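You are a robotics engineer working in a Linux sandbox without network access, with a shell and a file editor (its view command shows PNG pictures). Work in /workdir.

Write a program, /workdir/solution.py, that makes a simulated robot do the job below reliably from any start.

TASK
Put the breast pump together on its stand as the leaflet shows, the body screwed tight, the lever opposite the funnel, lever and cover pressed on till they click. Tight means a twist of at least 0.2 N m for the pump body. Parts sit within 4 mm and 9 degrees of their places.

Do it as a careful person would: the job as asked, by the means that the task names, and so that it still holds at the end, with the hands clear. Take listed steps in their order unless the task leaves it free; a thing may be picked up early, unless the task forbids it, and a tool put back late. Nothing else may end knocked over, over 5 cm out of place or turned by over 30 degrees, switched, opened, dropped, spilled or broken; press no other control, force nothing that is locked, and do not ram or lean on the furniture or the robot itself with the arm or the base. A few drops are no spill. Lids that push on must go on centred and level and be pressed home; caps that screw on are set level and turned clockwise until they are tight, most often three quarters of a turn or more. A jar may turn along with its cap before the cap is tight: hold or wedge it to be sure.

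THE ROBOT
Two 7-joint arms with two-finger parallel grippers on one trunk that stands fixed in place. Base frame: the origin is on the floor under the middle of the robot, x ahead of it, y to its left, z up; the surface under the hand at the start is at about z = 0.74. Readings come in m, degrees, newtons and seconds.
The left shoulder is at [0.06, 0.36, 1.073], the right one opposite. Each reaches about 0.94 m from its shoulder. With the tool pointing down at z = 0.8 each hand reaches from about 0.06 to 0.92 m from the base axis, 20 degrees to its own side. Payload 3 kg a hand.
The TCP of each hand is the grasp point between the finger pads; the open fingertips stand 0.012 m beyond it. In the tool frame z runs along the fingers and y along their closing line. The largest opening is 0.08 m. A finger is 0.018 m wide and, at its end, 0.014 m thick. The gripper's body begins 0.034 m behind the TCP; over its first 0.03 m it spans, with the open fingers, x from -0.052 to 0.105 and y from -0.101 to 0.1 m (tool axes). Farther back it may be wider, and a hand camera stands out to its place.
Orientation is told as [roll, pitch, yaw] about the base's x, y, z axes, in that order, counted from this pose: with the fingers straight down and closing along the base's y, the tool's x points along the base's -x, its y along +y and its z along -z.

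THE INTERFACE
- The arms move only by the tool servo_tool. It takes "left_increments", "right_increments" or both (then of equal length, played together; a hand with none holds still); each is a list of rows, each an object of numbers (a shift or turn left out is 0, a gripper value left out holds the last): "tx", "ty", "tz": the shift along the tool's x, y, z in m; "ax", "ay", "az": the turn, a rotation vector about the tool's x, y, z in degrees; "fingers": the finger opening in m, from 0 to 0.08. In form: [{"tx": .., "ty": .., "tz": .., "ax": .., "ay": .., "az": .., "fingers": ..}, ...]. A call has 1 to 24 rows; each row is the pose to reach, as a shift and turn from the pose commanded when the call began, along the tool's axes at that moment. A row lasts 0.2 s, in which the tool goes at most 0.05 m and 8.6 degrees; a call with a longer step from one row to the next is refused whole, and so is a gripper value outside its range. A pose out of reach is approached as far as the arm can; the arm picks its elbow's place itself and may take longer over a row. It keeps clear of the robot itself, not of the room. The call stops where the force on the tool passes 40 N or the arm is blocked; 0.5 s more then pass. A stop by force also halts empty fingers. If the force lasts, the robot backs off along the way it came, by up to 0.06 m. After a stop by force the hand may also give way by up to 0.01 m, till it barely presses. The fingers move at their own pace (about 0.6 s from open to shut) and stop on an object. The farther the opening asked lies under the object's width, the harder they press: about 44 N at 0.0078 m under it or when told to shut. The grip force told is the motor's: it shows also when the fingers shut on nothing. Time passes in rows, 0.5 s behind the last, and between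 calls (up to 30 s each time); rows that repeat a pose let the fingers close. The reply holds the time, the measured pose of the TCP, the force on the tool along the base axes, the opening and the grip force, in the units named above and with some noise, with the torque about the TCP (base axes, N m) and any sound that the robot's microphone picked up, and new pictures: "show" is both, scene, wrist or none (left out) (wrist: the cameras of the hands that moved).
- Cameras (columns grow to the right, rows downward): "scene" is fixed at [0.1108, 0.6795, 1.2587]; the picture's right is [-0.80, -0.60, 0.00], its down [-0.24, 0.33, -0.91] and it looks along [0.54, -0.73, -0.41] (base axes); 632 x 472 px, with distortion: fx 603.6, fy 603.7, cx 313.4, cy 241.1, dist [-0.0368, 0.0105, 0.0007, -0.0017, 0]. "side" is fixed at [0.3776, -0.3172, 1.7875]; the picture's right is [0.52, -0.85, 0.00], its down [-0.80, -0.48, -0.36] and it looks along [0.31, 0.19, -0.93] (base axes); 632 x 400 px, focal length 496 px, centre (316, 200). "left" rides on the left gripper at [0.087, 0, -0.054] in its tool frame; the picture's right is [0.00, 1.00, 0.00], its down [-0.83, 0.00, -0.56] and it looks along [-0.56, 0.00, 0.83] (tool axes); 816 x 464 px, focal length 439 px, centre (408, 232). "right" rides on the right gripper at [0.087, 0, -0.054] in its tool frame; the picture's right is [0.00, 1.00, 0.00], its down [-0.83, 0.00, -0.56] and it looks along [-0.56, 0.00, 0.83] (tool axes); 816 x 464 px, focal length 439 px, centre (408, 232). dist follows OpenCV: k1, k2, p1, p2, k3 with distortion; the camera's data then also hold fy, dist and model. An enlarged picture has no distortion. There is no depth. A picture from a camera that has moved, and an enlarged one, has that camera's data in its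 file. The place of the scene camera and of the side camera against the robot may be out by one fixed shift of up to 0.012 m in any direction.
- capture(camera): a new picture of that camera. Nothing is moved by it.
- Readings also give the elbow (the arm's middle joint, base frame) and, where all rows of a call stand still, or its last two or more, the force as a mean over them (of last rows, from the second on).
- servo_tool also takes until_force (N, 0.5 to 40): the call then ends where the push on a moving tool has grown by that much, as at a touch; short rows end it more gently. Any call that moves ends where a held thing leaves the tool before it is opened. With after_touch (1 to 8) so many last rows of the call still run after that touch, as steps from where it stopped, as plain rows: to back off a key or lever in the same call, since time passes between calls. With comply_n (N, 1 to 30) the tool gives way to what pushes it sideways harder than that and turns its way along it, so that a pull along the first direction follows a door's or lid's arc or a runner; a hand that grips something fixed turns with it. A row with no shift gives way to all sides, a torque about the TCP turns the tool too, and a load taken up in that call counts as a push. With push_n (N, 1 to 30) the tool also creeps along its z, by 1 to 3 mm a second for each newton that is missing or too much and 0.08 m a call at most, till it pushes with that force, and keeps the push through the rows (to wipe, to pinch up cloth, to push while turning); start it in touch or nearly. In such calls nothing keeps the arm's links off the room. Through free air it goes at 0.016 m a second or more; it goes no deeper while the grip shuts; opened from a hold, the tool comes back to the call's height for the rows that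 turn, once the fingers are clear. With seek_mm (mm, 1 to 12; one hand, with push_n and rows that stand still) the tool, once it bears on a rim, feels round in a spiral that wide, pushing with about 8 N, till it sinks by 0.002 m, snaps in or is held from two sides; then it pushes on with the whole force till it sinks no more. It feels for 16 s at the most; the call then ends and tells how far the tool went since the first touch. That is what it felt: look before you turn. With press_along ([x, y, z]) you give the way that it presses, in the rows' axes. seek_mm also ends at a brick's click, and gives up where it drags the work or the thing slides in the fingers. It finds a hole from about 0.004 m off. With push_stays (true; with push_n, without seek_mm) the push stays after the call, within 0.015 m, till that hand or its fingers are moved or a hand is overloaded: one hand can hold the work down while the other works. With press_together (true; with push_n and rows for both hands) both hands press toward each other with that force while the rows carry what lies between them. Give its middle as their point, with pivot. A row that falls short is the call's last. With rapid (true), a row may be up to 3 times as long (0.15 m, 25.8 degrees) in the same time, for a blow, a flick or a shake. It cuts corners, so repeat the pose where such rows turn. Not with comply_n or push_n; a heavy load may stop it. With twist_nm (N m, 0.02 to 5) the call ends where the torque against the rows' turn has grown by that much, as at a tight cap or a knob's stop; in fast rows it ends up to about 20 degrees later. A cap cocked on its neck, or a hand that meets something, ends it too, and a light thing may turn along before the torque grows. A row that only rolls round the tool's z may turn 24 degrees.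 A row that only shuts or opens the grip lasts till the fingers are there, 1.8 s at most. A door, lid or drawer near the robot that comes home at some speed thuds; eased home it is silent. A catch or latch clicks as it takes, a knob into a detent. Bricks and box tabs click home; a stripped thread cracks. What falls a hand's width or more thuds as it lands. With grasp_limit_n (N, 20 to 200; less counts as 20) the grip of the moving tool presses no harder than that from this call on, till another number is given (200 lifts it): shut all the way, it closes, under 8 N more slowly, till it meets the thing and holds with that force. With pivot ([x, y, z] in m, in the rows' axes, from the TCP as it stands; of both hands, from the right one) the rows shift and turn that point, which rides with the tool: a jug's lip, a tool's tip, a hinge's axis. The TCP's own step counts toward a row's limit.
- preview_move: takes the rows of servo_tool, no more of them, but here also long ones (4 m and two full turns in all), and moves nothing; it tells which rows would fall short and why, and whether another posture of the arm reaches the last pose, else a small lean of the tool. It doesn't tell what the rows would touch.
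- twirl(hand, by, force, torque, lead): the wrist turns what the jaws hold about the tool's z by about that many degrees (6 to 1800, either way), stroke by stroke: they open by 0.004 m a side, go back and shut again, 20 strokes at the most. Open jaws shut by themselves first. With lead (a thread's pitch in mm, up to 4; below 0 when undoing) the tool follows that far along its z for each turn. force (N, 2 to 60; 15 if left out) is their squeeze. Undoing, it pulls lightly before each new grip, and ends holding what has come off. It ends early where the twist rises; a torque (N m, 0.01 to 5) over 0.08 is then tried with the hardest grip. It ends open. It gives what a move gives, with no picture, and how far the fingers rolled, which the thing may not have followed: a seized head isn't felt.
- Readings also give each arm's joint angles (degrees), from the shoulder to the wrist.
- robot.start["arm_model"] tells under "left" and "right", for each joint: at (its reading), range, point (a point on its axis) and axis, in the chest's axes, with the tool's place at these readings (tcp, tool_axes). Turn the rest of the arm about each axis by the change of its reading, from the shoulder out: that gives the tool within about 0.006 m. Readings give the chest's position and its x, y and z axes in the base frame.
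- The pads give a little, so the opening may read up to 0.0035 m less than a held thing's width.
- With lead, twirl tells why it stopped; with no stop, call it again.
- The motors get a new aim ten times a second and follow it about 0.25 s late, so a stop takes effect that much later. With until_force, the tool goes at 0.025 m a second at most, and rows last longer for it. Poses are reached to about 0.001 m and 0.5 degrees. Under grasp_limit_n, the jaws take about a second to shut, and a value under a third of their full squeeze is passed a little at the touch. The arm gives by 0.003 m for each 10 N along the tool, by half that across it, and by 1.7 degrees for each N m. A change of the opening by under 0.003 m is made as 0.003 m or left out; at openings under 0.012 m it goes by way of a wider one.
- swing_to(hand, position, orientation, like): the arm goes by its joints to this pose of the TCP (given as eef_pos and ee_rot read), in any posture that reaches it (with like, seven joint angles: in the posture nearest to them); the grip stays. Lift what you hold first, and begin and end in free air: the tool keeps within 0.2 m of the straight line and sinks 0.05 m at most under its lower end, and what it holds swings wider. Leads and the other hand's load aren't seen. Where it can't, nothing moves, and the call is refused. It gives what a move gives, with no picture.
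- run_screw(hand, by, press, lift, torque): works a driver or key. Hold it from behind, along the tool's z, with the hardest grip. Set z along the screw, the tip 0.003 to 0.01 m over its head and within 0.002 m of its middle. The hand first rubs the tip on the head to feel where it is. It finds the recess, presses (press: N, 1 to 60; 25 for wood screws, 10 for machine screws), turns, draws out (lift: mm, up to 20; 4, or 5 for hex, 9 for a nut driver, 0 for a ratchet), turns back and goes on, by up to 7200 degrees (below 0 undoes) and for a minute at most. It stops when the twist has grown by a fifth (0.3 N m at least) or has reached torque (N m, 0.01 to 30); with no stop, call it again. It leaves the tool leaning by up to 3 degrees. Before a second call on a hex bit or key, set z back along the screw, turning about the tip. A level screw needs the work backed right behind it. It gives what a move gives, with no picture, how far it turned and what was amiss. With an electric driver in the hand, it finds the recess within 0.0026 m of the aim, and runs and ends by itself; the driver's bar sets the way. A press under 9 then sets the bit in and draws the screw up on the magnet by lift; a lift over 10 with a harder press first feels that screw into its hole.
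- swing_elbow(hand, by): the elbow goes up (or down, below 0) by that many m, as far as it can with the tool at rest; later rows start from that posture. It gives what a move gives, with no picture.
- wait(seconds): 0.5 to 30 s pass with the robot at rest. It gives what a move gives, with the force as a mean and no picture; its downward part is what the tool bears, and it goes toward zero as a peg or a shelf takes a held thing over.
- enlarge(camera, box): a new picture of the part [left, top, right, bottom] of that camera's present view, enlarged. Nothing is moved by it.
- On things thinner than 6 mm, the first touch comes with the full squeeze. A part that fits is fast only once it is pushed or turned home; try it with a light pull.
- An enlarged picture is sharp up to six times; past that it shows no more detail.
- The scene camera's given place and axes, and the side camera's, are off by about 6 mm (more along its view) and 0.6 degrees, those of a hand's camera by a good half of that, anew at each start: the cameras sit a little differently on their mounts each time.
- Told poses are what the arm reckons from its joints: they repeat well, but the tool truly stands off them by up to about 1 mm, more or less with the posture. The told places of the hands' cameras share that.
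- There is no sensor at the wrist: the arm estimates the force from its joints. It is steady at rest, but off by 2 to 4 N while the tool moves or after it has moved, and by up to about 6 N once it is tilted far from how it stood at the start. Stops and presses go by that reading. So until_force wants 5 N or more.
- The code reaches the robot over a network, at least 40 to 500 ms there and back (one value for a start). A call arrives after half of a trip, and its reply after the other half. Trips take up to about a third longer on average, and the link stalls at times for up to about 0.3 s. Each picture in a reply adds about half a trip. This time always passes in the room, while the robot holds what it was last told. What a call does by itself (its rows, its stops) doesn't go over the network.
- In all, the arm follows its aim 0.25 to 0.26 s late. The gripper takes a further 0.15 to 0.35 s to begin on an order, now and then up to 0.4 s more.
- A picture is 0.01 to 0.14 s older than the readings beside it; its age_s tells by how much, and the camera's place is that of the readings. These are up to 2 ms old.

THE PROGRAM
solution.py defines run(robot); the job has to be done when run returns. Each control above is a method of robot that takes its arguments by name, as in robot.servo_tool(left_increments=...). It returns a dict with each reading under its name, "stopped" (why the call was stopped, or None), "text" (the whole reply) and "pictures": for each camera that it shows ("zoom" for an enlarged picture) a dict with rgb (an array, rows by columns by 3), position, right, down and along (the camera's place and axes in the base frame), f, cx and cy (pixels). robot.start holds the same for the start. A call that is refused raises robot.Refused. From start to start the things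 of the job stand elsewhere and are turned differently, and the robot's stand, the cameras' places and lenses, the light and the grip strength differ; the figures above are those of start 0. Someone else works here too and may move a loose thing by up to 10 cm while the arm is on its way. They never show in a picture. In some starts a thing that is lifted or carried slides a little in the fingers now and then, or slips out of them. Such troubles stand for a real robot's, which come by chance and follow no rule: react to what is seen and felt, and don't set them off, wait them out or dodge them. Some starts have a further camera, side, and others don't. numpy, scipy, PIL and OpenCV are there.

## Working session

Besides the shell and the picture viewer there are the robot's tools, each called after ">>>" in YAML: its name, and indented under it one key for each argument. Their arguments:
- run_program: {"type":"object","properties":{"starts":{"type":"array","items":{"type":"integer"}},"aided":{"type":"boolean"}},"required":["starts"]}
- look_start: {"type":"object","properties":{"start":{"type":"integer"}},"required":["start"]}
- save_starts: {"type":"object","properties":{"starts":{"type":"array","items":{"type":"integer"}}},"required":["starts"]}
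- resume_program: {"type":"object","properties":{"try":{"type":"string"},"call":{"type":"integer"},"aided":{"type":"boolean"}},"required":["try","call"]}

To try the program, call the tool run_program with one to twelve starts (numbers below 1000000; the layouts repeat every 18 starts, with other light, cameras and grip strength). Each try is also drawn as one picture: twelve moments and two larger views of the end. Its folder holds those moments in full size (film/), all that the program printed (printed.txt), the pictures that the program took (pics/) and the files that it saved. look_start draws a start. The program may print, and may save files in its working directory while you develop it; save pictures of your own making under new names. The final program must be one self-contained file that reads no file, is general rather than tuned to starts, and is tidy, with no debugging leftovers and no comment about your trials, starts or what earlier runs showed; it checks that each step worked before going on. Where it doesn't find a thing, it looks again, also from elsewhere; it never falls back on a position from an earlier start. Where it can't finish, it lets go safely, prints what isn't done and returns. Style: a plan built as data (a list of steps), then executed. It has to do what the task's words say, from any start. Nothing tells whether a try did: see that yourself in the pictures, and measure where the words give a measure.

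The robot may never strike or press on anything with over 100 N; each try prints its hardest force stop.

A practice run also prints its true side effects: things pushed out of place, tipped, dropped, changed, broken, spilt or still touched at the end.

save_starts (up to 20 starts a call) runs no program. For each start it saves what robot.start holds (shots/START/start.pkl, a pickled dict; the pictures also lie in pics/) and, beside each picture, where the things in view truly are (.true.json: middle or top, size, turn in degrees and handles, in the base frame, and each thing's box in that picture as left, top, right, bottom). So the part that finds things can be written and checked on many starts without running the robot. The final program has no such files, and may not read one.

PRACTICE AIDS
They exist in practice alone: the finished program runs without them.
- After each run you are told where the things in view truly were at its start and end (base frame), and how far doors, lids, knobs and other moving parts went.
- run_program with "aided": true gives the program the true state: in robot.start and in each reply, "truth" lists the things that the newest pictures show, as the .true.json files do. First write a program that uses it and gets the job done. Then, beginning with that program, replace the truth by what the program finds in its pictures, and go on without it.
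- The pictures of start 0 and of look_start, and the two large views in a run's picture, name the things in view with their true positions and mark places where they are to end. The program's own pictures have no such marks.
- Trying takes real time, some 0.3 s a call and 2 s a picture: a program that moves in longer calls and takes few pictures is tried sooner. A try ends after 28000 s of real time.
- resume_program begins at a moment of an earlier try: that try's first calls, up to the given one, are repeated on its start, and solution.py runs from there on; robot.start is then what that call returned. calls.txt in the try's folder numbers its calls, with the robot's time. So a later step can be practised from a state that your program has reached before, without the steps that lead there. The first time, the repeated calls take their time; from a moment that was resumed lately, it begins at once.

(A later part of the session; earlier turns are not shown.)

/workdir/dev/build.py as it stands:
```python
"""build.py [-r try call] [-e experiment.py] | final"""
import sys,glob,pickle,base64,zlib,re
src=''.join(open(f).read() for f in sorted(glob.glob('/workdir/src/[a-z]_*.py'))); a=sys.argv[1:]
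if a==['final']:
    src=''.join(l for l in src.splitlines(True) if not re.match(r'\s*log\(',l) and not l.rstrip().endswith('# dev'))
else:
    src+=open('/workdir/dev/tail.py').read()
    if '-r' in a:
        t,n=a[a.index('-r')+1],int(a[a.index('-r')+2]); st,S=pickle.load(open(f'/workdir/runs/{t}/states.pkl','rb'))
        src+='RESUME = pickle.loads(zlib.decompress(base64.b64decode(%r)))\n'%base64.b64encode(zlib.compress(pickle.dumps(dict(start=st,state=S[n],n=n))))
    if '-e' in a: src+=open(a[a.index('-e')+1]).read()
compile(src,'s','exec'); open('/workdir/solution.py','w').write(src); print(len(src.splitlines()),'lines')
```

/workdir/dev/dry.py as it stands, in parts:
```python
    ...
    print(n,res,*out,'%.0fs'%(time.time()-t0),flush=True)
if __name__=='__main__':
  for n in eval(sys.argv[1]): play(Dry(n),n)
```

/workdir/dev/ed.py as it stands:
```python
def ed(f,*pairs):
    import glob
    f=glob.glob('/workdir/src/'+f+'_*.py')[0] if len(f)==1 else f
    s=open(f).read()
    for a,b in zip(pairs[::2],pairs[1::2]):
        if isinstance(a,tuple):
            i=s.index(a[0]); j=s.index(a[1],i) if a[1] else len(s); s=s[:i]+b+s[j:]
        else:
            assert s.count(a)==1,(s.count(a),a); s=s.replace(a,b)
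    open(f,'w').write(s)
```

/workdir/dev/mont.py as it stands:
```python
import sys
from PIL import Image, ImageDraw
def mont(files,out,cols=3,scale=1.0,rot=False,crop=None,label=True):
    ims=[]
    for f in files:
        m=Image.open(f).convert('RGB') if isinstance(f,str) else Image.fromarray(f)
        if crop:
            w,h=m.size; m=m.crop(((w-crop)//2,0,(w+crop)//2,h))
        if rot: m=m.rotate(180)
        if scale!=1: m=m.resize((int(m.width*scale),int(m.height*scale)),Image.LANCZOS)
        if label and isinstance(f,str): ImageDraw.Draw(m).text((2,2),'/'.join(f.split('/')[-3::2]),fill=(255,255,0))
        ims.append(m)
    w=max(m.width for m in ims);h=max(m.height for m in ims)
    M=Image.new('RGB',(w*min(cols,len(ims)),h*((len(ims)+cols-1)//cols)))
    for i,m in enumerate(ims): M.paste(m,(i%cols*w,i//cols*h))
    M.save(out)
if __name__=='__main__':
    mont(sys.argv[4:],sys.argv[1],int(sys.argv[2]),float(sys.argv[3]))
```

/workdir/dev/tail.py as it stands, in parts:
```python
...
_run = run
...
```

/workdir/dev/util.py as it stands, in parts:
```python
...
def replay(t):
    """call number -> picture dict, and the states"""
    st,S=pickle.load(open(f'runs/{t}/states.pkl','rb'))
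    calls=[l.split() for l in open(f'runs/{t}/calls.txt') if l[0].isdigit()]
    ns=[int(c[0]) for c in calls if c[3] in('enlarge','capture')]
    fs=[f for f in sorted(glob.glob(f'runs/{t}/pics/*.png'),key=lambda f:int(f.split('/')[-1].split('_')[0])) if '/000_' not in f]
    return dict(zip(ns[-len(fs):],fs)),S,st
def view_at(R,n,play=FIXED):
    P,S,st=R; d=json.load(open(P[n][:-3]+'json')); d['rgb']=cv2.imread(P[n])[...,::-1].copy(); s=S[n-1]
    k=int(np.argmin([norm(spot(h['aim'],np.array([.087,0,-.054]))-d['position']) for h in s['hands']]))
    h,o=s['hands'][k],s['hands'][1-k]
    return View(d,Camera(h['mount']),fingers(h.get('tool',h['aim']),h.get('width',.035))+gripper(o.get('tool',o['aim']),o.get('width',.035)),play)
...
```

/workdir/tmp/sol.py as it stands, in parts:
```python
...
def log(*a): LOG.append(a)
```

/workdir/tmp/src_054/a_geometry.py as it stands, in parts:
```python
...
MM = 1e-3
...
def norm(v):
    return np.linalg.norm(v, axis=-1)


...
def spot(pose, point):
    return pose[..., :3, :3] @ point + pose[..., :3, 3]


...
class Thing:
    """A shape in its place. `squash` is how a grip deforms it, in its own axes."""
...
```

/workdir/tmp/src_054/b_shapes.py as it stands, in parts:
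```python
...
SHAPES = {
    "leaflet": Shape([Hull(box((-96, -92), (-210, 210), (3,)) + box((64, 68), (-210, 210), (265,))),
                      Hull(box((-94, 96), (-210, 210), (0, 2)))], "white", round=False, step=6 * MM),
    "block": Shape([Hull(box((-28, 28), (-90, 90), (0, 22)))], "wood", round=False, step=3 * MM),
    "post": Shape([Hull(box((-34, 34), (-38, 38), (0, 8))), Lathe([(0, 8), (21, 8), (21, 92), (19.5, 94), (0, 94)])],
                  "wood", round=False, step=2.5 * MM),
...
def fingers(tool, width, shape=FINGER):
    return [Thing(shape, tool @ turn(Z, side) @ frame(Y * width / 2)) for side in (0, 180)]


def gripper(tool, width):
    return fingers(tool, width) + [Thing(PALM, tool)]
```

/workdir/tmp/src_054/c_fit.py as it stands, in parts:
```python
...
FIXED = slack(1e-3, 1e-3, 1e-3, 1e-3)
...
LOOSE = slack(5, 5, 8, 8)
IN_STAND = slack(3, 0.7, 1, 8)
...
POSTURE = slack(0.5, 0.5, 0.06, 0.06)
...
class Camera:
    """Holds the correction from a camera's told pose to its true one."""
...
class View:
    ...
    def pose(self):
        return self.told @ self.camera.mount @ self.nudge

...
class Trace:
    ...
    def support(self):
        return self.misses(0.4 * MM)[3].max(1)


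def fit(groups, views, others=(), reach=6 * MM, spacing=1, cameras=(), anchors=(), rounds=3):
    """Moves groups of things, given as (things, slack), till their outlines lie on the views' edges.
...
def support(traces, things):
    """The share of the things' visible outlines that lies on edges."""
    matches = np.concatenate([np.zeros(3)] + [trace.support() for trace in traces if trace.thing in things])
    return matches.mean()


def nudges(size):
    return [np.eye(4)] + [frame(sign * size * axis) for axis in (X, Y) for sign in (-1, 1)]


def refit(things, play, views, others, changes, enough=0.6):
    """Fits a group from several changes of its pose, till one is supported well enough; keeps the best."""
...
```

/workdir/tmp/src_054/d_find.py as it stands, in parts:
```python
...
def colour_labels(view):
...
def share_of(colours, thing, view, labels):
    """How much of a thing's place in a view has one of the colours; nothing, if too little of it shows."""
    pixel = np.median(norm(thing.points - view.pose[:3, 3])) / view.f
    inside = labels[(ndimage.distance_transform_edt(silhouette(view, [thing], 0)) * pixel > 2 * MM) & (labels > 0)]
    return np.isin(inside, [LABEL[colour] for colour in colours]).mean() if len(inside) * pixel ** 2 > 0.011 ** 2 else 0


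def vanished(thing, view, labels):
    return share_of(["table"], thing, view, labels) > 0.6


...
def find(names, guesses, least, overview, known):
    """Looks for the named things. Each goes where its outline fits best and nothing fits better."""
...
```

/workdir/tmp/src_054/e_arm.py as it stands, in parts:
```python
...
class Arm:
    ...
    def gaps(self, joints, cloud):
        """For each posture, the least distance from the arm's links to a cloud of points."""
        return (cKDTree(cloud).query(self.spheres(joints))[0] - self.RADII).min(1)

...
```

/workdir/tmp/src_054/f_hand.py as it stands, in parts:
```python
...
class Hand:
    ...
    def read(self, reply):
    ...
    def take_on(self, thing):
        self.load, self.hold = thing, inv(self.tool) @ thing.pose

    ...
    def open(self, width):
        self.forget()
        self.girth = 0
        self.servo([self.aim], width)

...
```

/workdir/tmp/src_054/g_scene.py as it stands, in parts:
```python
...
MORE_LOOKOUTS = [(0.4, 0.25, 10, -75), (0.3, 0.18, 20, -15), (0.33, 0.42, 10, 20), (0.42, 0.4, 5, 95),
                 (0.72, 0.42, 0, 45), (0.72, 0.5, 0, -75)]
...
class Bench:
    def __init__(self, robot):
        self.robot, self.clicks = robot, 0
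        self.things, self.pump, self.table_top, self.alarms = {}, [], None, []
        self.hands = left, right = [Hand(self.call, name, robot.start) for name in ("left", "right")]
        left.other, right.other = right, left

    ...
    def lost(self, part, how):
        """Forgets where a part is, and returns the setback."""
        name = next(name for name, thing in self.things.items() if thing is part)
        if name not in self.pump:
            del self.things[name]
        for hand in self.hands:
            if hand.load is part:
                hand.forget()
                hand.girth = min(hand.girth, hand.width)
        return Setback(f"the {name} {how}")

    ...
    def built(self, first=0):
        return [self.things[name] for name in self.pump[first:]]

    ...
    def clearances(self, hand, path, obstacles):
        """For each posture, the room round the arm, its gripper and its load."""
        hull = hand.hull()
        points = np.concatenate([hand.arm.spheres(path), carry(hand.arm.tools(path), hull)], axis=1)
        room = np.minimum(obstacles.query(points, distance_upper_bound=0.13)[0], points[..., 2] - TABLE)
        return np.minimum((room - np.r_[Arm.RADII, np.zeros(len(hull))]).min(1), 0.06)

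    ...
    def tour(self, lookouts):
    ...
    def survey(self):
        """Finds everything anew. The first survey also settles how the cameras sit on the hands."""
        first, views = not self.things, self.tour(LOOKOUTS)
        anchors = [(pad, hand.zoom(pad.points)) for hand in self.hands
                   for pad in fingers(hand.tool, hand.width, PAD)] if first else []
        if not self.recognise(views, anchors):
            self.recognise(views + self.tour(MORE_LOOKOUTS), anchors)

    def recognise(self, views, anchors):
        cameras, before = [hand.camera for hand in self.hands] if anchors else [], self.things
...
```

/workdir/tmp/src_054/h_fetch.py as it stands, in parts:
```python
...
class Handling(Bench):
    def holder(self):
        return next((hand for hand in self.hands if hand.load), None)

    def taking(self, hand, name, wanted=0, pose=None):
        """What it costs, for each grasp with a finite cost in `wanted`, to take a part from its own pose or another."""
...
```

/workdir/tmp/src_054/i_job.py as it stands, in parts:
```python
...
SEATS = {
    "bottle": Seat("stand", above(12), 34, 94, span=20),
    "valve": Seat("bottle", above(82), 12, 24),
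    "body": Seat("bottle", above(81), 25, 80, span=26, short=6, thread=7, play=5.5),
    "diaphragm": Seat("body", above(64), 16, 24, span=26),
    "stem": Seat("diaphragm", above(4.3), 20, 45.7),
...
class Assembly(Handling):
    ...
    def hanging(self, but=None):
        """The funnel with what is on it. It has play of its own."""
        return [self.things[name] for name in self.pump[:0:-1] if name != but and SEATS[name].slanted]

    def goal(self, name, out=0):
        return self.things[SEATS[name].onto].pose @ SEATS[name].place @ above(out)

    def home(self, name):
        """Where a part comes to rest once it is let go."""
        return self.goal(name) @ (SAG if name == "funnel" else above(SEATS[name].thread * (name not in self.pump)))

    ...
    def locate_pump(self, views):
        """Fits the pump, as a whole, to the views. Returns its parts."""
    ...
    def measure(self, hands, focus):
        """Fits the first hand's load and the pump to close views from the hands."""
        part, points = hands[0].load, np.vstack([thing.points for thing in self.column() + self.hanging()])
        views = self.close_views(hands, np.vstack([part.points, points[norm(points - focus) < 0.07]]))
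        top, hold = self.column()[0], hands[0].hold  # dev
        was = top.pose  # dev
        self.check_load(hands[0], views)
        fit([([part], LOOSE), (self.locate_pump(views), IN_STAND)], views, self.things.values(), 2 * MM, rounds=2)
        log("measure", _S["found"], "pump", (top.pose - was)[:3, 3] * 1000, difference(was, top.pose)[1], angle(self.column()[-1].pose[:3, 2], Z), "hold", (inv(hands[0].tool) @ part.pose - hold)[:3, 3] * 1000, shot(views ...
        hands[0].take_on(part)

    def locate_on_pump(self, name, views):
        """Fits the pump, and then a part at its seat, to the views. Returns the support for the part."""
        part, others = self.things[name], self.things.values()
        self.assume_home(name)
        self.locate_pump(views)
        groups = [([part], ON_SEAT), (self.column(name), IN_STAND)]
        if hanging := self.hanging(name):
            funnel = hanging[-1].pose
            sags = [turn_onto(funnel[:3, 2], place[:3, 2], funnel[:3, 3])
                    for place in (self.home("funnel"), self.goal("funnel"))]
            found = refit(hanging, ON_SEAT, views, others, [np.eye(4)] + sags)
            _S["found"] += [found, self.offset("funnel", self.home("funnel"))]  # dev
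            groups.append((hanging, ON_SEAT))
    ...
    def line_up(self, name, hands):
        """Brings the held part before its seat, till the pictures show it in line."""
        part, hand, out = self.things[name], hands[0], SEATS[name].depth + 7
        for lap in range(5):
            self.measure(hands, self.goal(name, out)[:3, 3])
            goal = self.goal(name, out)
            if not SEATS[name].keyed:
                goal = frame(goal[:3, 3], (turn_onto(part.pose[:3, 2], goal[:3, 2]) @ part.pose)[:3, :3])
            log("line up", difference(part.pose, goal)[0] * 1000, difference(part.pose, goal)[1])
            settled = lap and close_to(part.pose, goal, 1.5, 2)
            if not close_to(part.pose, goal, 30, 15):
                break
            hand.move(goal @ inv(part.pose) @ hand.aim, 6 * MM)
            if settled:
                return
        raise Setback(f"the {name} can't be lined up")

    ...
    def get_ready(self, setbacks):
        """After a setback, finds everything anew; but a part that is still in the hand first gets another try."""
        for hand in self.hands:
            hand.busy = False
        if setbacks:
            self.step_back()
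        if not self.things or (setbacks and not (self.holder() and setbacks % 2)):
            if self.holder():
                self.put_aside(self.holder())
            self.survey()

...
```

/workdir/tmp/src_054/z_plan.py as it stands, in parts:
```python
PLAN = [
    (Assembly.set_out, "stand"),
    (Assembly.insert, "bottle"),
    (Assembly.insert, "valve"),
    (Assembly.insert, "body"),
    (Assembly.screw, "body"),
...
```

View /workdir/tmp/a.png

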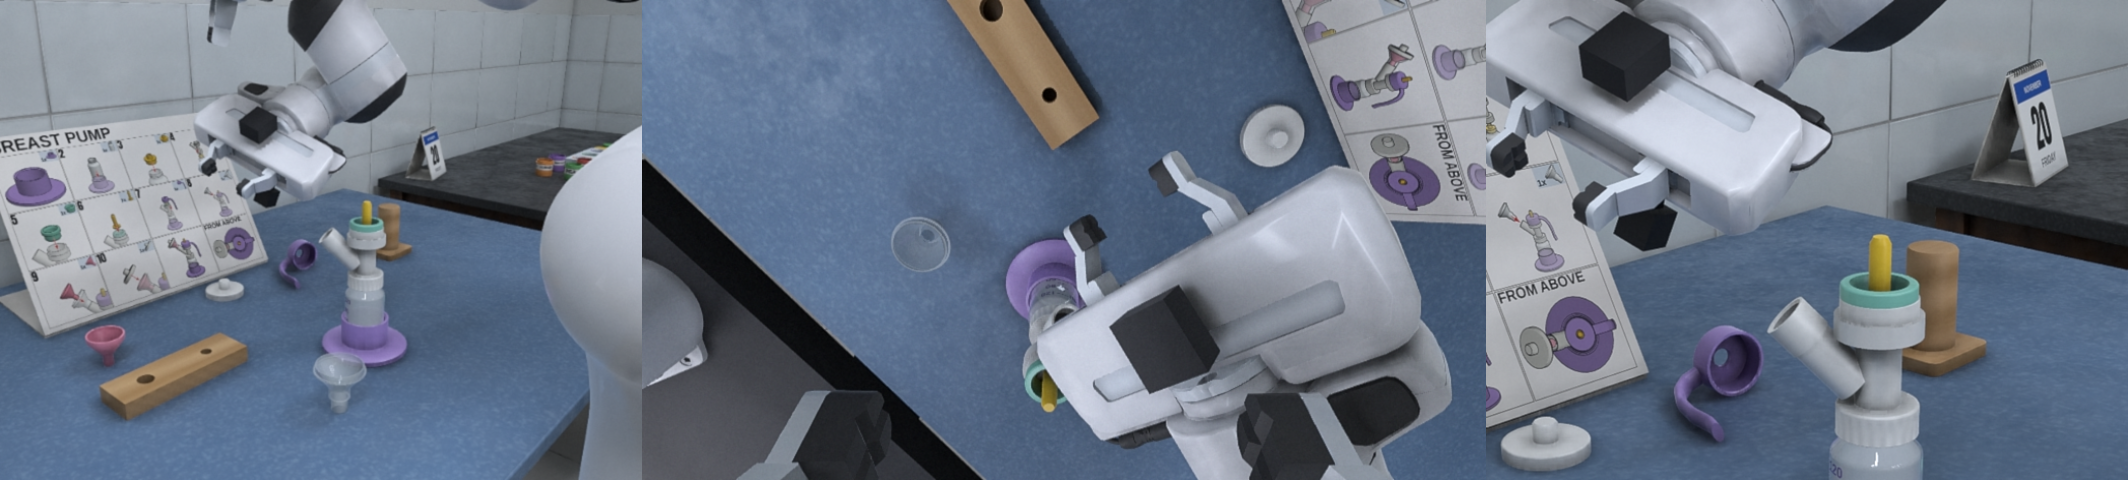

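```bash
cd /workdir && for d in runs/05[0-4]_start* runs/04[6-9]_start*; do grep -H -A2 "thud" $d/log.txt | cut -c1-150 | tr '\n' '~' | sed 's/~--~/\n/g' | grep -v "slipped" | sed 's/runs\/[0-9]*_start[0-9]*\/log.txt-//g' ; done | cut -c1-330
```

```text
runs/054_start164/log.txt:#492 978s TEXT swing_to heard: thud~#498 989s in hand 0.737 [0.07 0.38 -0.14] [-0.1 -0.12 0.03] v498.jpg~#501 997s grip 49.6 51 [-0.17 0.5 0.04] 38.1~
runs/048_start85/log.txt:#531 838s TEXT servo_tool heard: thud, thud~runs/048_start85/log.txt:#532 839s TEXT servo_tool heard: thud, thud~#571 892s find ((leaflet (0.624 0.894) True))~#571 892s find ((block (0.67 0.974) True) (post (0.494 0.968) True) (stand (0.466 0.894) True))~
```

```bash
cd /workdir && cat > dev/t49.py <<'E'
from util import *
import re
from multiprocessing import Pool
def one(t):
    R=replay(t); P,S,st=R; rows=[]
    # log numbers count refused calls too: match by state/picture place
    calls=[l.split() for l in open(f'runs/{t}/calls.txt') if l[0].isdigit()]
    for l in open(f'runs/{t}/log.txt'):
        m=re.match(r'#(\d+) (\d+)s measure',l)
        if not m: continue
        n,clock=int(m[1]),int(m[2]); s=S[n]
        th={k:Thing(SHAPES[k],p) for k,p in s['things'].items()}
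        ns=[int(c[0]) for c in calls if c[3]=='enlarge' and n-8<=int(c[0])<=n and clock-0.6<float(c[1])<clock+25][:2]
        views=[]
        for q in ns:
            d=json.load(open(P[q][:-3]+'json'))
            dist=[norm(spot(h['tool'],np.array([.087,0,-.054]))-d['position']) for h in s['hands']]
            k=int(np.argmin(dist))
            if dist[k]>0.012 or (views and views[0][0]==k): continue
            d['rgb']=cv2.imread(P[q])[...,::-1].copy(); h,o=s['hands'][k],s['hands'][1-k]
            views.append((k,View(d,Camera(h['mount']),fingers(h['tool'],h['width'])+gripper(o['tool'],o['width']),FIXED if not views else POSTURE)))
        views=[v for _,v in views]
        if not views: continue
        whole=[th[k] for k in s['pump'][:0:-1] or ['stand']]
        traces=fit([(whole,IN_STAND)],views,th.values(),2.5*MM)
        load=sum((h['load'] for h in s['hands']),[])
        top=s['pump'][-1]
        rows.append((t,n,load,top,support(traces,[th[top]]),sum(len(tr.local) for tr in traces if tr.thing is th[top]),support(traces,whole),len(views)))
    return rows
if __name__=='__main__':
    ts=[d.split('/')[-1] for d in sorted(glob.glob('runs/05[1234]_start*'))]
    rows=sum(Pool(2).map(one,ts),[])
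    pickle.dump(rows,open('tmp/tops.pkl','wb'))
    for top in ['stand']+list(SEATS):
        r=sorted([r for r in rows if r[3]==top],key=lambda r:r[4])
        if r: print(top,len(r),'median',round(r[len(r)//2][4],2),'least pts',min(x[5] for x in r),[(x[0][:3]+x[0][9:],x[1],round(x[4],2),x[5]) for x in r[:5]])
E
time python3 dev/t49.py
```

```text
stand 144 median 0.71 least pts 354 [('054174', 78, np.float64(0.63), 469), ('054174', 81, np.float64(0.64), 455), ('052153', 78, np.float64(0.65), 390), ('053148', 80, np.float64(0.65), 394), ('052139', 81, np.float64(0.65), 452)]
bottle 144 median 0.74 least pts 204 [('053146', 89, np.float64(0.61), 337), ('053146', 98, np.float64(0.61), 214), ('054164', 97, np.float64(0.63), 213), ('053155', 169, np.float64(0.63), 330), ('053146', 92, np.float64(0.63), 308)]
valve 147 median 0.61 least pts 0 [('051118', 174, np.float64(0.0), 0), ('051119', 173, np.float64(0.0), 0), ('051120', 167, np.float64(0.0), 0), ('051123', 172, np.float64(0.0), 0), ('051124', 170, np.float64(0.0), 0)]
body 144 median 0.66 least pts 543 [('052139', 362, np.float64(0.58), 598), ('052139', 352, np.float64(0.6), 775), ('053146', 380, np.float64(0.6), 692), ('053146', 377, np.float64(0.61), 733), ('052140', 422, np.float64(0.61), 656)]
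diaphragm 144 median 0.7 least pts 119 [('053151', 392, np.float64(0.48), 119), ('054160', 423, np.float64(0.51), 120), ('053148', 443, np.float64(0.52), 127), ('053150', 499, np.float64(0.52), 132), ('054160', 417, np.float64(0.56), 164)]
stem 96 median 0.7 least pts 58 [('054164', 516, np.float64(0.06), 132), ('054164', 519, np.float64(0.08), 91), ('052139', 442, np.float64(0.59), 84), ('052142', 439, np.float64(0.6), 85), ('051134', 514, np.float64(0.62), 96)]
lever 144 median 0.68 least pts 62 [('054160', 502, np.float64(0.42), 163), ('054160', 500, np.float64(0.42), 159), ('054160', 509, np.float64(0.53), 137), ('052143', 466, np.float64(0.53), 159), ('053158', 499, np.float64(0.56), 96)]
funnel 156 median 0.58 least pts 132 [('053154', 674, np.float64(0.29), 192), ('053147', 517, np.float64(0.37), 262), ('053147', 519, np.float64(0.38), 248), ('052153', 546, np.float64(0.4), 132), ('051119', 547, np.float64(0.42), 263)]
cushion 102 median 0.49 least pts 0 [('051118', 605, np.float64(0.0), 0), ('051119', 586, np.float64(0.0), 0), ('051120', 529, np.float64(0.0), 0), ('051123', 543, np.float64(0.0), 0), ('051124', 554, np.float64(0.0), 0)]
real	1m26.662s
user	2m40.345s
sys	0m2.549s
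```

```bash
cd /workdir && cat > dev/t50.py <<'E'
from util import *
import re
from multiprocessing import Pool
NEXT=dict(zip(list(SEATS),list(SEATS)[1:]))
def views_at(t,R,calls,n,clock):
    P,S,st=R; s=S[n]
    ns=[int(c[0]) for c in calls if c[3]=='enlarge' and n-8<=int(c[0])<=n and clock-0.6<float(c[1])<clock+25][:2]
    views=[]
    for q in ns:
        d=json.load(open(P[q][:-3]+'json'))
        dist=[norm(spot(h['tool'],np.array([.087,0,-.054]))-d['position']) for h in s['hands']]
        k=int(np.argmin(dist))
        if dist[k]>0.012 or (views and views[0][0]==k): continue
        d['rgb']=cv2.imread(P[q])[...,::-1].copy(); h,o=s['hands'][k],s['hands'][1-k]
        views.append((k,View(d,Camera(h['mount']),fingers(h['tool'],h['width'])+gripper(o['tool'],o['width']),FIXED if not views else POSTURE)))
    return [v for _,v in views]
def one(t):
    R=replay(t); P,S,st=R; rows=[]
    calls=[l.split() for l in open(f'runs/{t}/calls.txt') if l[0].isdigit()]
    for l in open(f'runs/{t}/log.txt'):
        m=re.match(r'#(\d+) (\d+)s review (\w+)',l)
        if not m or m[3] not in NEXT: continue
        n,clock=int(m[1]),int(m[2]); s=S[n]; new=NEXT[m[3]]
        th={k:Thing(SHAPES[k],p) for k,p in s['things'].items()}
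        views=views_at(t,R,calls,n,clock)
        if not views or m[3] not in s['pump']: continue
        th[new]=Thing(SHAPES[new],th[SEATS[new].onto].pose@SEATS[new].place)
        whole=[th[new]]+[th[k] for k in s['pump'][:0:-1]]
        traces=fit([(whole,IN_STAND)],views,th.values(),2.5*MM)
        rows.append((t,n,[],new,support(traces,[th[new]]),sum(len(tr.local) for tr in traces if tr.thing is th[new]),support(traces,whole),len(views)))
    return rows
if __name__=='__main__':
    rows=pickle.load(open('tmp/tops.pkl','rb'))
    for top in ('valve','cushion'):
        r=sorted([r for r in rows if r[3]==top and r[5]>0],key=lambda r:r[4])
        print(top,len(r),[(float(round(x[4],2)),x[5]) for x in r[:14]], np.percentile([x[5] for x in r],[5,25,50,75]))
    ts=[d.split('/')[-1] for d in sorted(glob.glob('runs/05[34]_start*'))]
    rows=sum(Pool(2).map(one,ts),[])
    for top in SEATS:
        r=[r[4] for r in rows if r[3]==top]
        if r: print('fake',top,len(r),np.percentile(r,[0,25,50,75,100]))
E
time python3 dev/t50.py
```

```text
valve 98 [(0.56, 208), (0.56, 243), (0.57, 239), (0.57, 187), (0.57, 241), (0.57, 216), (0.57, 242), (0.58, 213), (0.58, 196), (0.58, 201), (0.59, 109), (0.59, 211), (0.59, 187), (0.59, 239)] [123.85 132.   192.5  213.  ]
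cushion 53 [(0.4, 59), (0.44, 62), (0.49, 54), (0.55, 63), (0.55, 62), (0.55, 7), (0.55, 64), (0.55, 67), (0.57, 40), (0.57, 28), (0.57, 8), (0.57, 53), (0.58, 50), (0.58, 8)] [17.6 51.  55.  60. ]
fake valve 24 [0.27 0.37 0.4  0.43 0.47]
fake body 24 [0.05 0.07 0.09 0.1  0.12]
fake diaphragm 48 [0.16 0.19 0.2  0.22 0.25]
fake stem 24 [0.05 0.09 0.11 0.12 0.13]
fake lever 24 [0.1  0.11 0.13 0.14 0.18]
fake funnel 24 [0.06 0.08 0.09 0.1  0.13]
fake cushion 24 [0.09 0.14 0.17 0.2  0.26]
fake cover 24 [0.14 0.15 0.16 0.18 0.23]
real	0m25.042s
user	0m46.608s
sys	0m0.752s
```

```bash
cd /workdir && python3 - <<'E'
import re
for f,name in (('dev/t49.py','top'),('dev/t50.py','new')):
    s=open(f).read()
    s=s.replace("support(traces,whole),len(views)))","support(traces,whole),[float(share_of([SHAPES[%s].colour],tr.thing,tr.view,colour_labels(tr.view))) for tr in traces if tr.thing is th[%s] and len(tr.local)>25]))"%(name,name))
    s+="""
    for top in ['stand']+list(SEATS):
        r=[max(r[7]) for r in rows if r[3]==top and r[7]]
        if r: print('hue',top,len(r),np.percentile(r,[0,2,25,50,75,98,100]).round(3).tolist())
"""
    open(f,'w').write(s)
E
python3 dev/t49.py | grep hue; python3 dev/t50.py | grep hue
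```

```text
hue stand 144 [0.766, 0.778, 0.793, 0.865, 0.911, 0.932, 0.96]
hue bottle 144 [0.673, 0.682, 0.711, 0.74, 0.792, 0.853, 0.875]
hue valve 98 [0.371, 0.391, 0.469, 0.582, 0.742, 0.798, 0.803]
hue body 144 [0.735, 0.749, 0.826, 0.93, 0.979, 0.991, 1.0]
hue diaphragm 144 [0.497, 0.517, 0.566, 0.605, 0.784, 0.832, 0.849]
hue stem 96 [0.0, 0.318, 0.444, 0.501, 0.529, 0.585, 0.62]
hue lever 144 [0.603, 0.739, 0.829, 0.872, 0.915, 1.0, 1.0]
hue funnel 156 [0.0, 0.0, 0.0, 0.285, 0.937, 1.0, 1.0]
hue cushion 49 [0.0, 0.0, 0.0, 0.059, 0.081, 0.331, 0.591]
hue valve 24 [0.0, 0.0, 0.0, 0.0, 0.0, 0.0, 0.0]
hue body 24 [0.185, 0.188, 0.225, 0.24, 0.257, 0.532, 0.535]
hue diaphragm 48 [0.0, 0.0, 0.0, 0.0, 0.0, 0.009, 0.025]
hue stem 24 [0.0, 0.0, 0.0, 0.0, 0.0, 0.0, 0.0]
hue lever 24 [0.0, 0.0, 0.0, 0.0, 0.0, 0.034, 0.037]
hue funnel 24 [0.19, 0.19, 0.207, 0.255, 0.309, 1.0, 1.0]
hue cushion 24 [0.0, 0.0, 0.0, 0.0, 0.0, 0.0, 0.0]
hue cover 24 [0.264, 0.268, 0.35, 0.462, 0.758, 0.998, 1.0]
```

```bash
cd /workdir && cat > /tmp/e.py <<'E'
import sys; sys.path.insert(0,'dev')
from ed import ed
ed('i','''        """Fits the first hand's load and the pump to close views from the hands."""''','''        """Fits the first hand's load and the pump to close views from the hands. Returns their traces."""''',
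'''        fit([([part], LOOSE), (self.locate_pump(views), IN_STAND)], views, self.things.values(), 2 * MM, rounds=2)
''','''        groups = [([part], LOOSE), (self.locate_pump(views), IN_STAND)]
        traces = fit(groups, views, self.things.values(), 2 * MM, rounds=2)
''',
'''        hands[0].take_on(part)

''','''        hands[0].take_on(part)
        return traces

    def check_last(self, traces):
        """Makes sure, by its outline and its colour, that the part put on last is still there."""
        last = self.built()[-1]
        shares = [share_of([last.shape.colour], last, trace.view, colour_labels(trace.view))
                  for trace in traces if trace.thing is last and len(trace.local) > 25]
        log("last", self.pump[-1], support(traces, [last]), shares)
        if shares and (support(traces, [last]) < 0.24 or (max(shares) < 0.1 and last not in self.hanging())):
            self.pump.pop()
            raise self.lost(last, "has come off the pump")

''',
'''            self.measure(hands, self.goal(name, out)[:3, 3])
''','''            self.check_last(self.measure(hands, self.goal(name, out)[:3, 3]))
''',
'''        if not self.things or (setbacks and not (self.holder() and setbacks % 2)):''','''        if not self.surveyed or (setbacks and not (self.holder() and setbacks % 2)):''')
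ed('g','''        self.robot, self.clicks = robot, 0
''','''        self.robot, self.clicks, self.surveyed = robot, 0, False
''',
'''        if name not in self.pump:
            del self.things[name]
''','''        self.surveyed = False
        if name not in self.pump:
            del self.things[name]
''',
'''            self.recognise(views + self.tour(MORE_LOOKOUTS), anchors)
''','''            self.recognise(views + self.tour(MORE_LOOKOUTS), anchors)
        self.surveyed = True
''')
E
python3 /tmp/e.py; cat > dev/x8.py <<'E'
def EXPERIMENT(robot):
    insert = Assembly.insert
    skip = {"valve", "stem", "cushion"} if robot.start["left_eef_pos"][0] * 1e4 // 1 % 2 else {"diaphragm", "funnel", "stem"}
    log("skip", sorted(skip))
    def pretend(self, name):
        if name in skip and self.pump[-1] not in pretended:
            skip.remove(name); pretended.add(name); log("PRETEND", name)
            self.things["ghost " + name] = Thing(SHAPES[name], self.things[name].pose)
            self.things[name].pose = self.home(name); self.pump.append(name)
        else:
            pretended.discard(name); insert(self, name)
    pretended = set()
    survey = Assembly.survey
    def clean(self):
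        self.things = {k: v for k, v in self.things.items() if k in SHAPES}; survey(self)
    Assembly.survey = clean
    PLAN[:] = [(pretend if a is insert else a, n) for a, n in PLAN]
    _run(robot)
E
python3 dev/build.py -e dev/x8.py
```

```text
2316 lines
```

>>> run_program:
  starts: [166,168,169,170,172,173]

```text
start 166: the program ran to its end; ended at 1187 s after 817 calls; force stops 0; side effects: none; picture: runs/056_start166/film.png
truly, at the start (base frame, m): pump stand middle [0.7, 0.1, 0.763], turned -90.0 degrees; collecting bottle middle [0.804, -0.067, 0.787], turned -112.0 degrees; pump valve middle [0.598, 0.014, 0.752], turned -170.0 degrees; pump diaphragm middle [0.693, -0.047, 0.752], turned -139.0 degrees; pump stem middle [0.521, -0.101, 0.763], turned -27.0 degrees; pump funnel middle [0.512, 0.175, 0.769], turned 134.0 degrees; funnel cushion middle [0.825, 0.099, 0.762], turned 129.0 degrees; pump body middle [0.812, 0.291, 0.76], turned -10.0 degrees; pump lever middle [0.49, -0.001, 0.761], turned -116.0 degrees; funnel cover middle [0.811, 0.413, 0.752], turned 78.0 degrees; funnel block middle [0.66, 0.325, 0.751], turned -90.0 degrees; lever post middle [0.74, -0.22, 0.787], turned -90.0 degrees
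truly, at the end (base frame, m): pump stand middle [0.606, 0.12, 0.763], turned -112.0 degrees; collecting bottle middle [0.605, 0.12, 0.799], turned 85.0 degrees; pump valve middle [0.605, 0.119, 0.846], turned -19.0 degrees; pump diaphragm middle [0.605, 0.12, 0.909], turned -98.0 degrees; pump stem middle [0.605, 0.12, 0.924], turned 25.0 degrees; pump funnel middle [0.548, 0.095, 0.909], turned 63.0 degrees; funnel cushion middle [0.542, 0.093, 0.913], turned 19.0 degrees; pump body middle [0.589, 0.113, 0.873], turned 23.0 degrees; pump lever middle [0.625, 0.128, 0.878], turned 22.0 degrees; funnel cover middle [0.522, 0.085, 0.931], turned -57.0 degrees
Setback: the diaphragm has come off the pump
Setback: the stem has come off the pump
Setback: the cushion can't be lined up
Setback: the cushion can't be lined up
The pump is put together.

start 168: the program ran to its end; ended at 1412 s after 868 calls; force stops 0; side effects: none; picture: runs/056_start168/film.png
truly, at the start (base frame, m): pump stand middle [0.729, 0.176, 0.763], turned 59.0 degrees; collecting bottle middle [0.546, 0.054, 0.787], turned -53.0 degrees; pump valve middle [0.552, 0.175, 0.752], turned 171.0 degrees; pump diaphragm middle [0.666, 0.055, 0.752], turned 10.0 degrees; pump stem middle [0.771, 0.004, 0.763], turned -156.0 degrees; pump funnel middle [0.653, 0.539, 0.769], turned 141.0 degrees; funnel cushion middle [0.547, 0.243, 0.762], turned -174.0 degrees; pump body middle [0.709, 0.32, 0.78], turned -76.0 degrees; pump lever middle [0.723, -0.178, 0.76], turned 54.0 degrees; funnel cover middle [0.711, 0.433, 0.752], turned -4.0 degrees; lever post middle [0.67, -0.232, 0.787], turned -63.0 degrees; funnel block middle [0.61, 0.375, 0.751], turned -90.0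 degrees
truly, at the end (base frame, m): pump stand middle [0.497, -0.119, 0.763], turned -1.0 degrees; collecting bottle middle [0.497, -0.119, 0.799], turned 80.0 degrees; pump valve middle [0.497, -0.118, 0.846], turned -52.0 degrees; pump diaphragm middle [0.497, -0.119, 0.909], turned -12.0 degrees; pump stem middle [0.496, -0.119, 0.924], turned 97.0 degrees; pump funnel middle [0.653, 0.539, 0.769], turned 141.0 degrees; funnel cushion middle [0.592, 0.069, 0.762], turned 97.0 degrees; pump body middle [0.479, -0.121, 0.873], turned 6.0 degrees; pump lever middle [0.517, -0.117, 0.878], turned 6.0 degrees; funnel cover middle [0.711, 0.433, 0.752], turned -4.0 degrees; funnel block middle [0.61, 0.375, 0.751], turned -90.0 degrees
Setback: the diaphragm has come off the pump
Setback: the stem has come off the pump
Setback: the cushion can't be lined up
Setback: the right hand met something on its way to a part
Setback: the cushion can't be lined up
Setback: the cushion's place can't be reached
Setback: the cushion can't be lined up
Setback: the cushion's place can't be reached
Setback: the cushion can't be lined up
Setback: the cushion's place can't be reached
Not done: pretend cushion, pretend cover, straighten cover

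start 169: the program ran to its end; ended at 1094 s after 720 calls; force stops 0; side effects: none; picture: runs/056_start169/film.png
truly, at the start (base frame, m): pump stand middle [0.59, 0.153, 0.763], turned 79.0 degrees; collecting bottle middle [0.454, 0.072, 0.787], turned 113.0 degrees; pump valve middle [0.376, 0.002, 0.752], turned 85.0 degrees; pump diaphragm middle [0.81, 0.036, 0.752], turned 97.0 degrees; pump stem middle [0.549, 0.026, 0.763], turned 58.0 degrees; pump funnel middle [0.58, 0.532, 0.769], turned 71.0 degrees; funnel cushion middle [0.762, 0.284, 0.762], turned -63.0 degrees; pump body middle [0.775, 0.191, 0.76], turned -99.0 degrees; pump lever middle [0.805, -0.165, 0.761], turned 109.0 degrees; funnel cover middle [0.704, 0.427, 0.752], turned 28.0 degrees; lever post middle [0.69, -0.17, 0.787], turned -90.0 degrees; funnel block middle [0.61, 0.375, 0.751], turned -90.0 degrees
truly, at the end (base frame, m): pump stand middle [0.5, -0.13, 0.763], turned 71.0 degrees; collecting bottle middle [0.5, -0.129, 0.799], turned -56.0 degrees; pump valve middle [0.499, -0.129, 0.846], turned -56.0 degrees; pump diaphragm middle [0.499, -0.13, 0.909], turned 37.0 degrees; pump stem middle [0.5, -0.13, 0.924], turned 37.0 degrees; pump funnel middle [0.438, -0.138, 0.909], turned -69.0 degrees; funnel cushion middle [0.762, 0.284, 0.762], turned -63.0 degrees; pump body middle [0.482, -0.132, 0.873], turned 8.0 degrees; pump lever middle [0.52, -0.126, 0.878], turned 9.0 degrees; funnel cover middle [0.411, -0.141, 0.932], turned -84.0 degrees; funnel block middle [0.61, 0.375, 0.751], turned -90.0 degrees
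Setback: the valve has come off the pump
Setback: the stem has come off the pump
Setback: the left hand didn't get hold of a part
The pump is put together.

start 170: the program ran to its end; ended at 1394 s after 803 calls; force stops 0; side effects: none; picture: runs/056_start170/film.png
truly, at the start (base frame, m): pump stand middle [0.485, 0.046, 0.763], turned -122.0 degrees; collecting bottle middle [0.752, 0.029, 0.787], turned 60.0 degrees; pump valve middle [0.599, -0.154, 0.752], turned 116.0 degrees; pump diaphragm middle [0.659, -0.064, 0.752], turned 172.0 degrees; pump stem middle [0.798, -0.094, 0.763], turned 21.0 degrees; pump funnel middle [0.465, 0.242, 0.769], turned -68.0 degrees; funnel cushion middle [0.768, 0.406, 0.762], turned -160.0 degrees; pump body middle [0.741, 0.282, 0.76], turned 96.0 degrees; pump lever middle [0.754, -0.304, 0.761], turned 155.0 degrees; funnel cover middle [0.644, 0.135, 0.752], turned 179.0 degrees; lever post middle [0.69, -0.22, 0.787], turned -90.0 degrees; funnel block middle [0.61, 0.325, 0.751], turned -90.0 degrees
truly, at the end (base frame, m): pump stand middle [0.487, 0.048, 0.763], turned -122.0 degrees; collecting bottle middle [0.486, 0.048, 0.799], turned 113.0 degrees; pump valve middle [0.487, 0.049, 0.846], turned 158.0 degrees; pump diaphragm middle [0.486, 0.048, 0.909], turned -121.0 degrees; pump stem middle [0.486, 0.048, 0.924], turned 108.0 degrees; pump funnel middle [0.482, 0.11, 0.909], turned -6.0 degrees; funnel cushion middle [0.482, 0.116, 0.913], turned -108.0 degrees; pump body middle [0.485, 0.066, 0.873], turned -86.0 degrees; pump lever middle [0.488, 0.028, 0.878], turned -86.0 degrees; funnel cover middle [0.481, 0.137, 0.932], turned -178.0 degrees; funnel block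 middle [0.61, 0.325, 0.751], turned -90.0 degrees
Setback: the diaphragm has come off the pump
Setback: the stem has come off the pump
Setback: the cushion can't be lined up
Setback: the cushion can't be lined up
The pump is put together.

start 172: the program ran to its end; ended at 1124 s after 727 calls; force stops 0; side effects: none; picture: runs/056_start172/film.png
truly, at the start (base frame, m): pump stand middle [0.601, 0.091, 0.763], turned -91.0 degrees; collecting bottle middle [0.5, -0.166, 0.787], turned -172.0 degrees; pump valve middle [0.516, -0.043, 0.752], turned 58.0 degrees; pump diaphragm middle [0.615, -0.066, 0.752], turned -117.0 degrees; pump stem middle [0.638, -0.225, 0.763], turned 29.0 degrees; pump funnel middle [0.751, 0.355, 0.769], turned 90.0 degrees; funnel cushion middle [0.762, 0.271, 0.762], turned -154.0 degrees; pump body middle [0.764, 0.087, 0.76], turned -154.0 degrees; pump lever middle [0.721, -0.213, 0.76], turned -167.0 degrees; funnel cover middle [0.417, 0.173, 0.752], turned 3.0 degrees; funnel block middle [0.61, 0.275, 0.751], turned -90.0 degrees; lever post middle [0.747, -0.283, 0.787], turned -61.0 degrees
truly, at the end (base frame, m): pump stand middle [0.588, 0.07, 0.763], turned -92.0 degrees; collecting bottle middle [0.588, 0.069, 0.799], turned -148.0 degrees; pump valve middle [0.588, 0.069, 0.846], turned 69.0 degrees; pump diaphragm middle [0.587, 0.069, 0.909], turned -120.0 degrees; pump stem middle [0.587, 0.069, 0.924], turned 25.0 degrees; pump funnel middle [0.635, 0.109, 0.909], turned 99.0 degrees; funnel cushion middle [0.762, 0.271, 0.762], turned -154.0 degrees; pump body middle [0.601, 0.081, 0.873], turned -140.0 degrees; pump lever middle [0.572, 0.056, 0.878], turned -140.0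 degrees; funnel cover middle [0.656, 0.127, 0.932], turned 12.0 degrees
Setback: the valve has come off the pump
Setback: the stem has come off the pump
The pump is put together.

start 173: the program ran to its end; ended at 1447 s after 816 calls; force stops 0; side effects: none; picture: runs/056_start173/film.png
truly, at the start (base frame, m): pump stand middle [0.738, 0.095, 0.763], turned 86.0 degrees; collecting bottle middle [0.733, -0.019, 0.787], turned 59.0 degrees; pump valve middle [0.571, 0.258, 0.752], turned -47.0 degrees; pump diaphragm middle [0.465, -0.04, 0.752], turned -20.0 degrees; pump stem middle [0.664, -0.253, 0.763], turned -74.0 degrees; pump funnel middle [0.751, 0.252, 0.769], turned -34.0 degrees; funnel cushion middle [0.565, -0.048, 0.762], turned 46.0 degrees; pump body middle [0.899, 0.395, 0.76], turned 115.0 degrees; pump lever middle [0.853, -0.254, 0.761], turned -42.0 degrees; funnel cover middle [0.707, 0.496, 0.752], turned 141.0 degrees; funnel block middle [0.66, 0.325, 0.751], turned -90.0 degrees; lever post middle [0.74, -0.22, 0.787], turned -90.0 degrees; leaflet middle [0.99, 0.079, 0.873], turned -94.0 degrees
truly, at the end (base frame, m): pump stand middle [0.517, 0.113, 0.763], turned 55.0 degrees; collecting bottle middle [0.517, 0.112, 0.799], turned 63.0 degrees; pump valve middle [0.517, 0.112, 0.846], turned -56.0 degrees; pump diaphragm middle [0.518, 0.113, 0.909], turned 24.0 degrees; pump stem middle [0.517, 0.113, 0.924], turned -122.0 degrees; pump funnel middle [0.564, 0.154, 0.909], turned -1.0 degrees; funnel cushion middle [0.568, 0.157, 0.913], turned 139.0 degrees; pump body middle [0.53, 0.124, 0.873], turned -139.0 degrees; pump lever middle [0.501, 0.098, 0.878], turned -138.0 degrees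; funnel cover middle [0.585, 0.172, 0.931], turned 130.0 degrees
Setback: the diaphragm has come off the pump
Setback: the stem has come off the pump
Setback: the cushion can't be lined up
Setback: the right hand met something on its way to a part
The pump is put together.
```

```bash
cd /workdir && for s in 169 172; do grep "last cushion" runs/056_start$s/log.txt; done; for s in 166 168 170 173; do echo; grep -A22 "PRETEND funnel" runs/056_start$s/log.txt | grep "last\|measure\|line up\|SETB" | cut -c1-150 | head -8; done; grep -h "last funnel\|last cushion" runs/056_start1{66,70,73}/log.txt | cut -c1-60
```

```text
#697 1054s last cushion 0.256 (0)
#699 1058s last cushion 0 ()
#704 1085s last cushion 0.282 (0)
#706 1088s last cushion 0 ()

#620 887s measure (0.367) pump [-1.13 0.36 -0.19] [0.5 -0 -164.9] 0.335 hold [-0.75 0.46 0.17] v620.jpg
#620 887s last funnel 0 ()
#620 887s line up [-115.9 20.6 -146.5] [-18.6 -97.1 -0]
#620 887s SETBACK the cushion can't be lined up
#637 915s measure (0.631) pump [-0.33 -0.99 -0.15] [-0.5 -0.1 166.7] 0.332 hold [0.11 -0.23 0.07] v637.jpg
#637 915s last funnel 0 ()
#637 915s line up [-115.2 -10.8 -150.2] [8.2 -99.6 -0]
#637 915s SETBACK the cushion can't be lined up

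#598 940s measure (0.388) pump [-0.23 0.37 0.56] [1.4 -0.8 -109.9] 1.19 hold [-0.04 0.08 0.18] v598.jpg
#598 940s last funnel 0 ()
#598 940s line up [-94.4 66.3 -106.1] [-45.3 -64.7 -0]
#598 940s SETBACK the cushion can't be lined up
#613 969s SETBACK the right hand met something on its way to a part

#607 1032s measure (0.453) pump [0.44 0.31 0.17] [-0.7 -0.5 60.6] 0.196 hold [-0.44 0.02 0.26] v607.jpg
#607 1032s last funnel 0 ()
#607 1032s line up [-81.1 25 -46.4] [-13.3 -44.1 0]
#607 1032s SETBACK the cushion can't be lined up
#625 1077s measure (0.435) pump [-0.22 0.63 0.76] [-0.9 -0.3 62.5] 0.538 hold [-0.13 -0.47 -0.26] v625.jpg
#625 1077s last funnel 0 ()
#625 1077s line up [-82.5 24.5 -48.4] [-13.4 -45.4 0]
#625 1077s SETBACK the cushion can't be lined up

#626 1088s measure (0.512) pump [0.03 -0.69 0.18] [-1.4 0.3 59.3] 0.416 hold [-0.54 0.26 -0.36] v626.jpg
#626 1088s last funnel 0 ()
#626 1088s line up [4.5 83 -46.9] [-45.2 2.5 -0]
#626 1088s SETBACK the cushion can't be lined up
#641 1126s SETBACK the right hand met something on its way to a part
#620 887s last funnel 0 ()
#637 915s last funnel 0 ()
#754 1099s last funnel 0.529 (0.96)
#756 1102s last funnel 0.505 (0.914)
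#795 1156s last cushion 0.637 (0.0677)
#797 1159s last cushion 0 ()
#607 1032s last funnel 0 ()
#625 1077s last funnel 0 ()
#740 1287s last funnel 0.55 (0.958)
#742 1290s last funnel 0.541 (0.92)
#780 1354s last cushion 0.494 ()
#782 1357s last cushion 0 ()
#626 1088s last funnel 0 ()
#757 1342s last funnel 0.487 (0)
#759 1346s last funnel 0.48 (0)
#794 1405s last cushion 0.625 (0)
#796 1409s last cushion 0 ()
```

```bash
cd /workdir && grep -A200 "PRETEND funnel" runs/056_start168/log.txt | grep "survey\|SETB\|measure\|find" | cut -c1-420 | head -24
```

```text
#598 940s measure (0.388) pump [-0.23 0.37 0.56] [1.4 -0.8 -109.9] 1.19 hold [-0.04 0.08 0.18] v598.jpg
#598 940s SETBACK the cushion can't be lined up
#613 969s SETBACK the right hand met something on its way to a part
#664 1036s find ((leaflet (0.667 0.889) True))
#664 1036s find ((block (0.683 0.969) True) (post (0.462 0.941) True) (stand (0.459 0.902) True))
#664 1036s find ((cushion (0.536 0.965) True) (cover (0.556 0.928) True))
#664 1036s find ()
#664 1036s survey leaflet(945 141 873 0) block(609 375 751 0) post(669 -232 787 0) stand(497 -118 763 0) bottle(497 -120 799 1) valve(498 -120 846 1) body(478 -121 873 1) diaphragm(496 -119 909 1) stem(496 -119 925 1) lever(518 -117 878 1) funnel(434 -126 909 51) cushion(619 99 762 0) cover(711 433 752 0) (([-0 -0 0] [0.33 0.09 0.29]) ([0 0 -0] [-0.15 -0.18 -0.46]))
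#684 1094s measure (0.394) pump [-0.22 1.2 0.48] [-1.7 1.4 151.4] 0.703 hold [0.37 -0.41 -0.12] v684.jpg
#684 1094s SETBACK the cushion can't be lined up
#691 1107s SETBACK the cushion's place can't be reached
#742 1175s find ((leaflet (0.668 0.889) True))
#742 1175s find ((block (0.687 0.97) True) (post (0.465 0.953) True) (stand (0.454 0.904) True))
#742 1175s find ((cushion (0.532 0.969) True) (cover (0.553 0.928) True))
#742 1175s find ()
#742 1175s survey leaflet(945 141 873 0) block(610 375 751 0) post(669 -232 787 0) stand(497 -118 763 0) bottle(497 -119 799 0) valve(497 -119 846 0) body(478 -120 873 0) diaphragm(496 -118 909 0) stem(496 -118 925 0) lever(518 -116 878 0) funnel(434 -126 910 51) cushion(590 69 762 0) cover(711 433 752 0) (([-0 -0 0] [0.33 0.09 0.29]) ([0 0 -0] [-0.15 -0.18 -0.46]))
#762 1233s measure (0.382) pump [-0.68 0.11 1.45] [-2 1.2 165.1] 1.29 hold [-0.05 0.11 -0.19] v762.jpg
#762 1233s SETBACK the cushion can't be lined up
#769 1246s SETBACK the cushion's place can't be reached
#820 1312s find ((leaflet (0.672 0.89) True))
#820 1312s find ((block (0.688 0.969) True) (post (0.466 0.955) True) (stand (0.457 0.902) True))
#820 1312s find ((cushion (0.53 0.968) True) (cover (0.554 0.924) True))
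#820 1312s find ()
#820 1312s survey leaflet(945 141 873 0) block(610 375 751 0) post(669 -232 787 0) stand(497 -119 763 0) bottle(497 -119 799 1) valve(497 -119 846 1) body(478 -120 873 0) diaphragm(496 -119 909 1) stem(496 -118 925 1) lever(518 -117 878 1) funnel(434 -126 909 51) cushion(591 69 762 0) cover(711 433 752 0) (([-0 -0 0] [0.33 0.09 0.29]) ([0 0 -0] [-0.15 -0.18 -0.46]))
```

```bash
cd /workdir && cat > /tmp/e.py <<'E'
import sys; sys.path.insert(0,'dev')
from ed import ed
ed('i','''        if found < 0.42:
            found = refit(whole, IN_STAND, views, self.things.values(), nudges(10 * MM) + spins[5:], 0.55)
''','''        if found < 0.42:
            wider = nudges(10 * MM) + ([] if self.hanging() else spins[5:])
            found = refit(whole, IN_STAND, views, self.things.values(), wider, 0.55)
''',
'''        if shares and (support(traces, [last]) < 0.24 or (max(shares) < 0.1 and last not in self.hanging())):
            self.pump.pop()
''','''        gone = shares and (support(traces, [last]) < 0.33 or (max(shares) < 0.1 and last not in self.hanging()))
        if gone and self.first_alarm(last):
            self.pump.pop()
''')
ed('g','''            cleared = any(norm(thing.centre - place) < 5 * MM for place in self.alarms)
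            if thing is not part and not cleared and vanished(thing, view, labels):
                self.alarms.append(thing.centre)
''','''            if thing is not part and vanished(thing, view, labels) and self.first_alarm(thing):
''',
'''    def cloud(self, *without):''','''    def first_alarm(self, thing):
        """Notes that a thing seems gone. If it was found at that place again after an earlier alarm, it isn't."""
        self.alarms.append(thing.centre)
        return sum(norm(thing.centre - place) < 5 * MM for place in self.alarms) == 1

    def cloud(self, *without):''',
'''        fallen = [name in found''','''        found |= find(self.pump[1:][-1:], tumbled_poses, 1.3, overview, list(found.values()))
        fallen = [name in found''')
ed('h','''        for k in np.argsort(costs)[:min(600, np.isfinite(costs).sum())]:
            if (giver.arm.gaps(giving[[k]], taker.cloud(taking[k])) > 0.04
                    and self.clearances(giver, giving[[k]], obstacles) > 0.045
                    and self.clearances(taker, taking[[k]], obstacles) > 0.045):''','''        for room, k in itertools.product((0.059, 0.045), np.argsort(costs)[:min(600, np.isfinite(costs).sum())]):
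            if (giver.arm.gaps(giving[[k]], taker.cloud(taking[k])) > 0.04
                    and self.clearances(giver, giving[[k]], obstacles) > room
                    and self.clearances(taker, taking[[k]], obstacles) > room):''')
E
python3 /tmp/e.py; sed -i 's/{"valve", "stem", "cushion"} if/{"cushion"} if/; s/{"diaphragm", "funnel", "stem"}/{"funnel", "lever"}/' dev/x8.py; python3 dev/build.py -e dev/x8.py
```

```text
2322 lines
```

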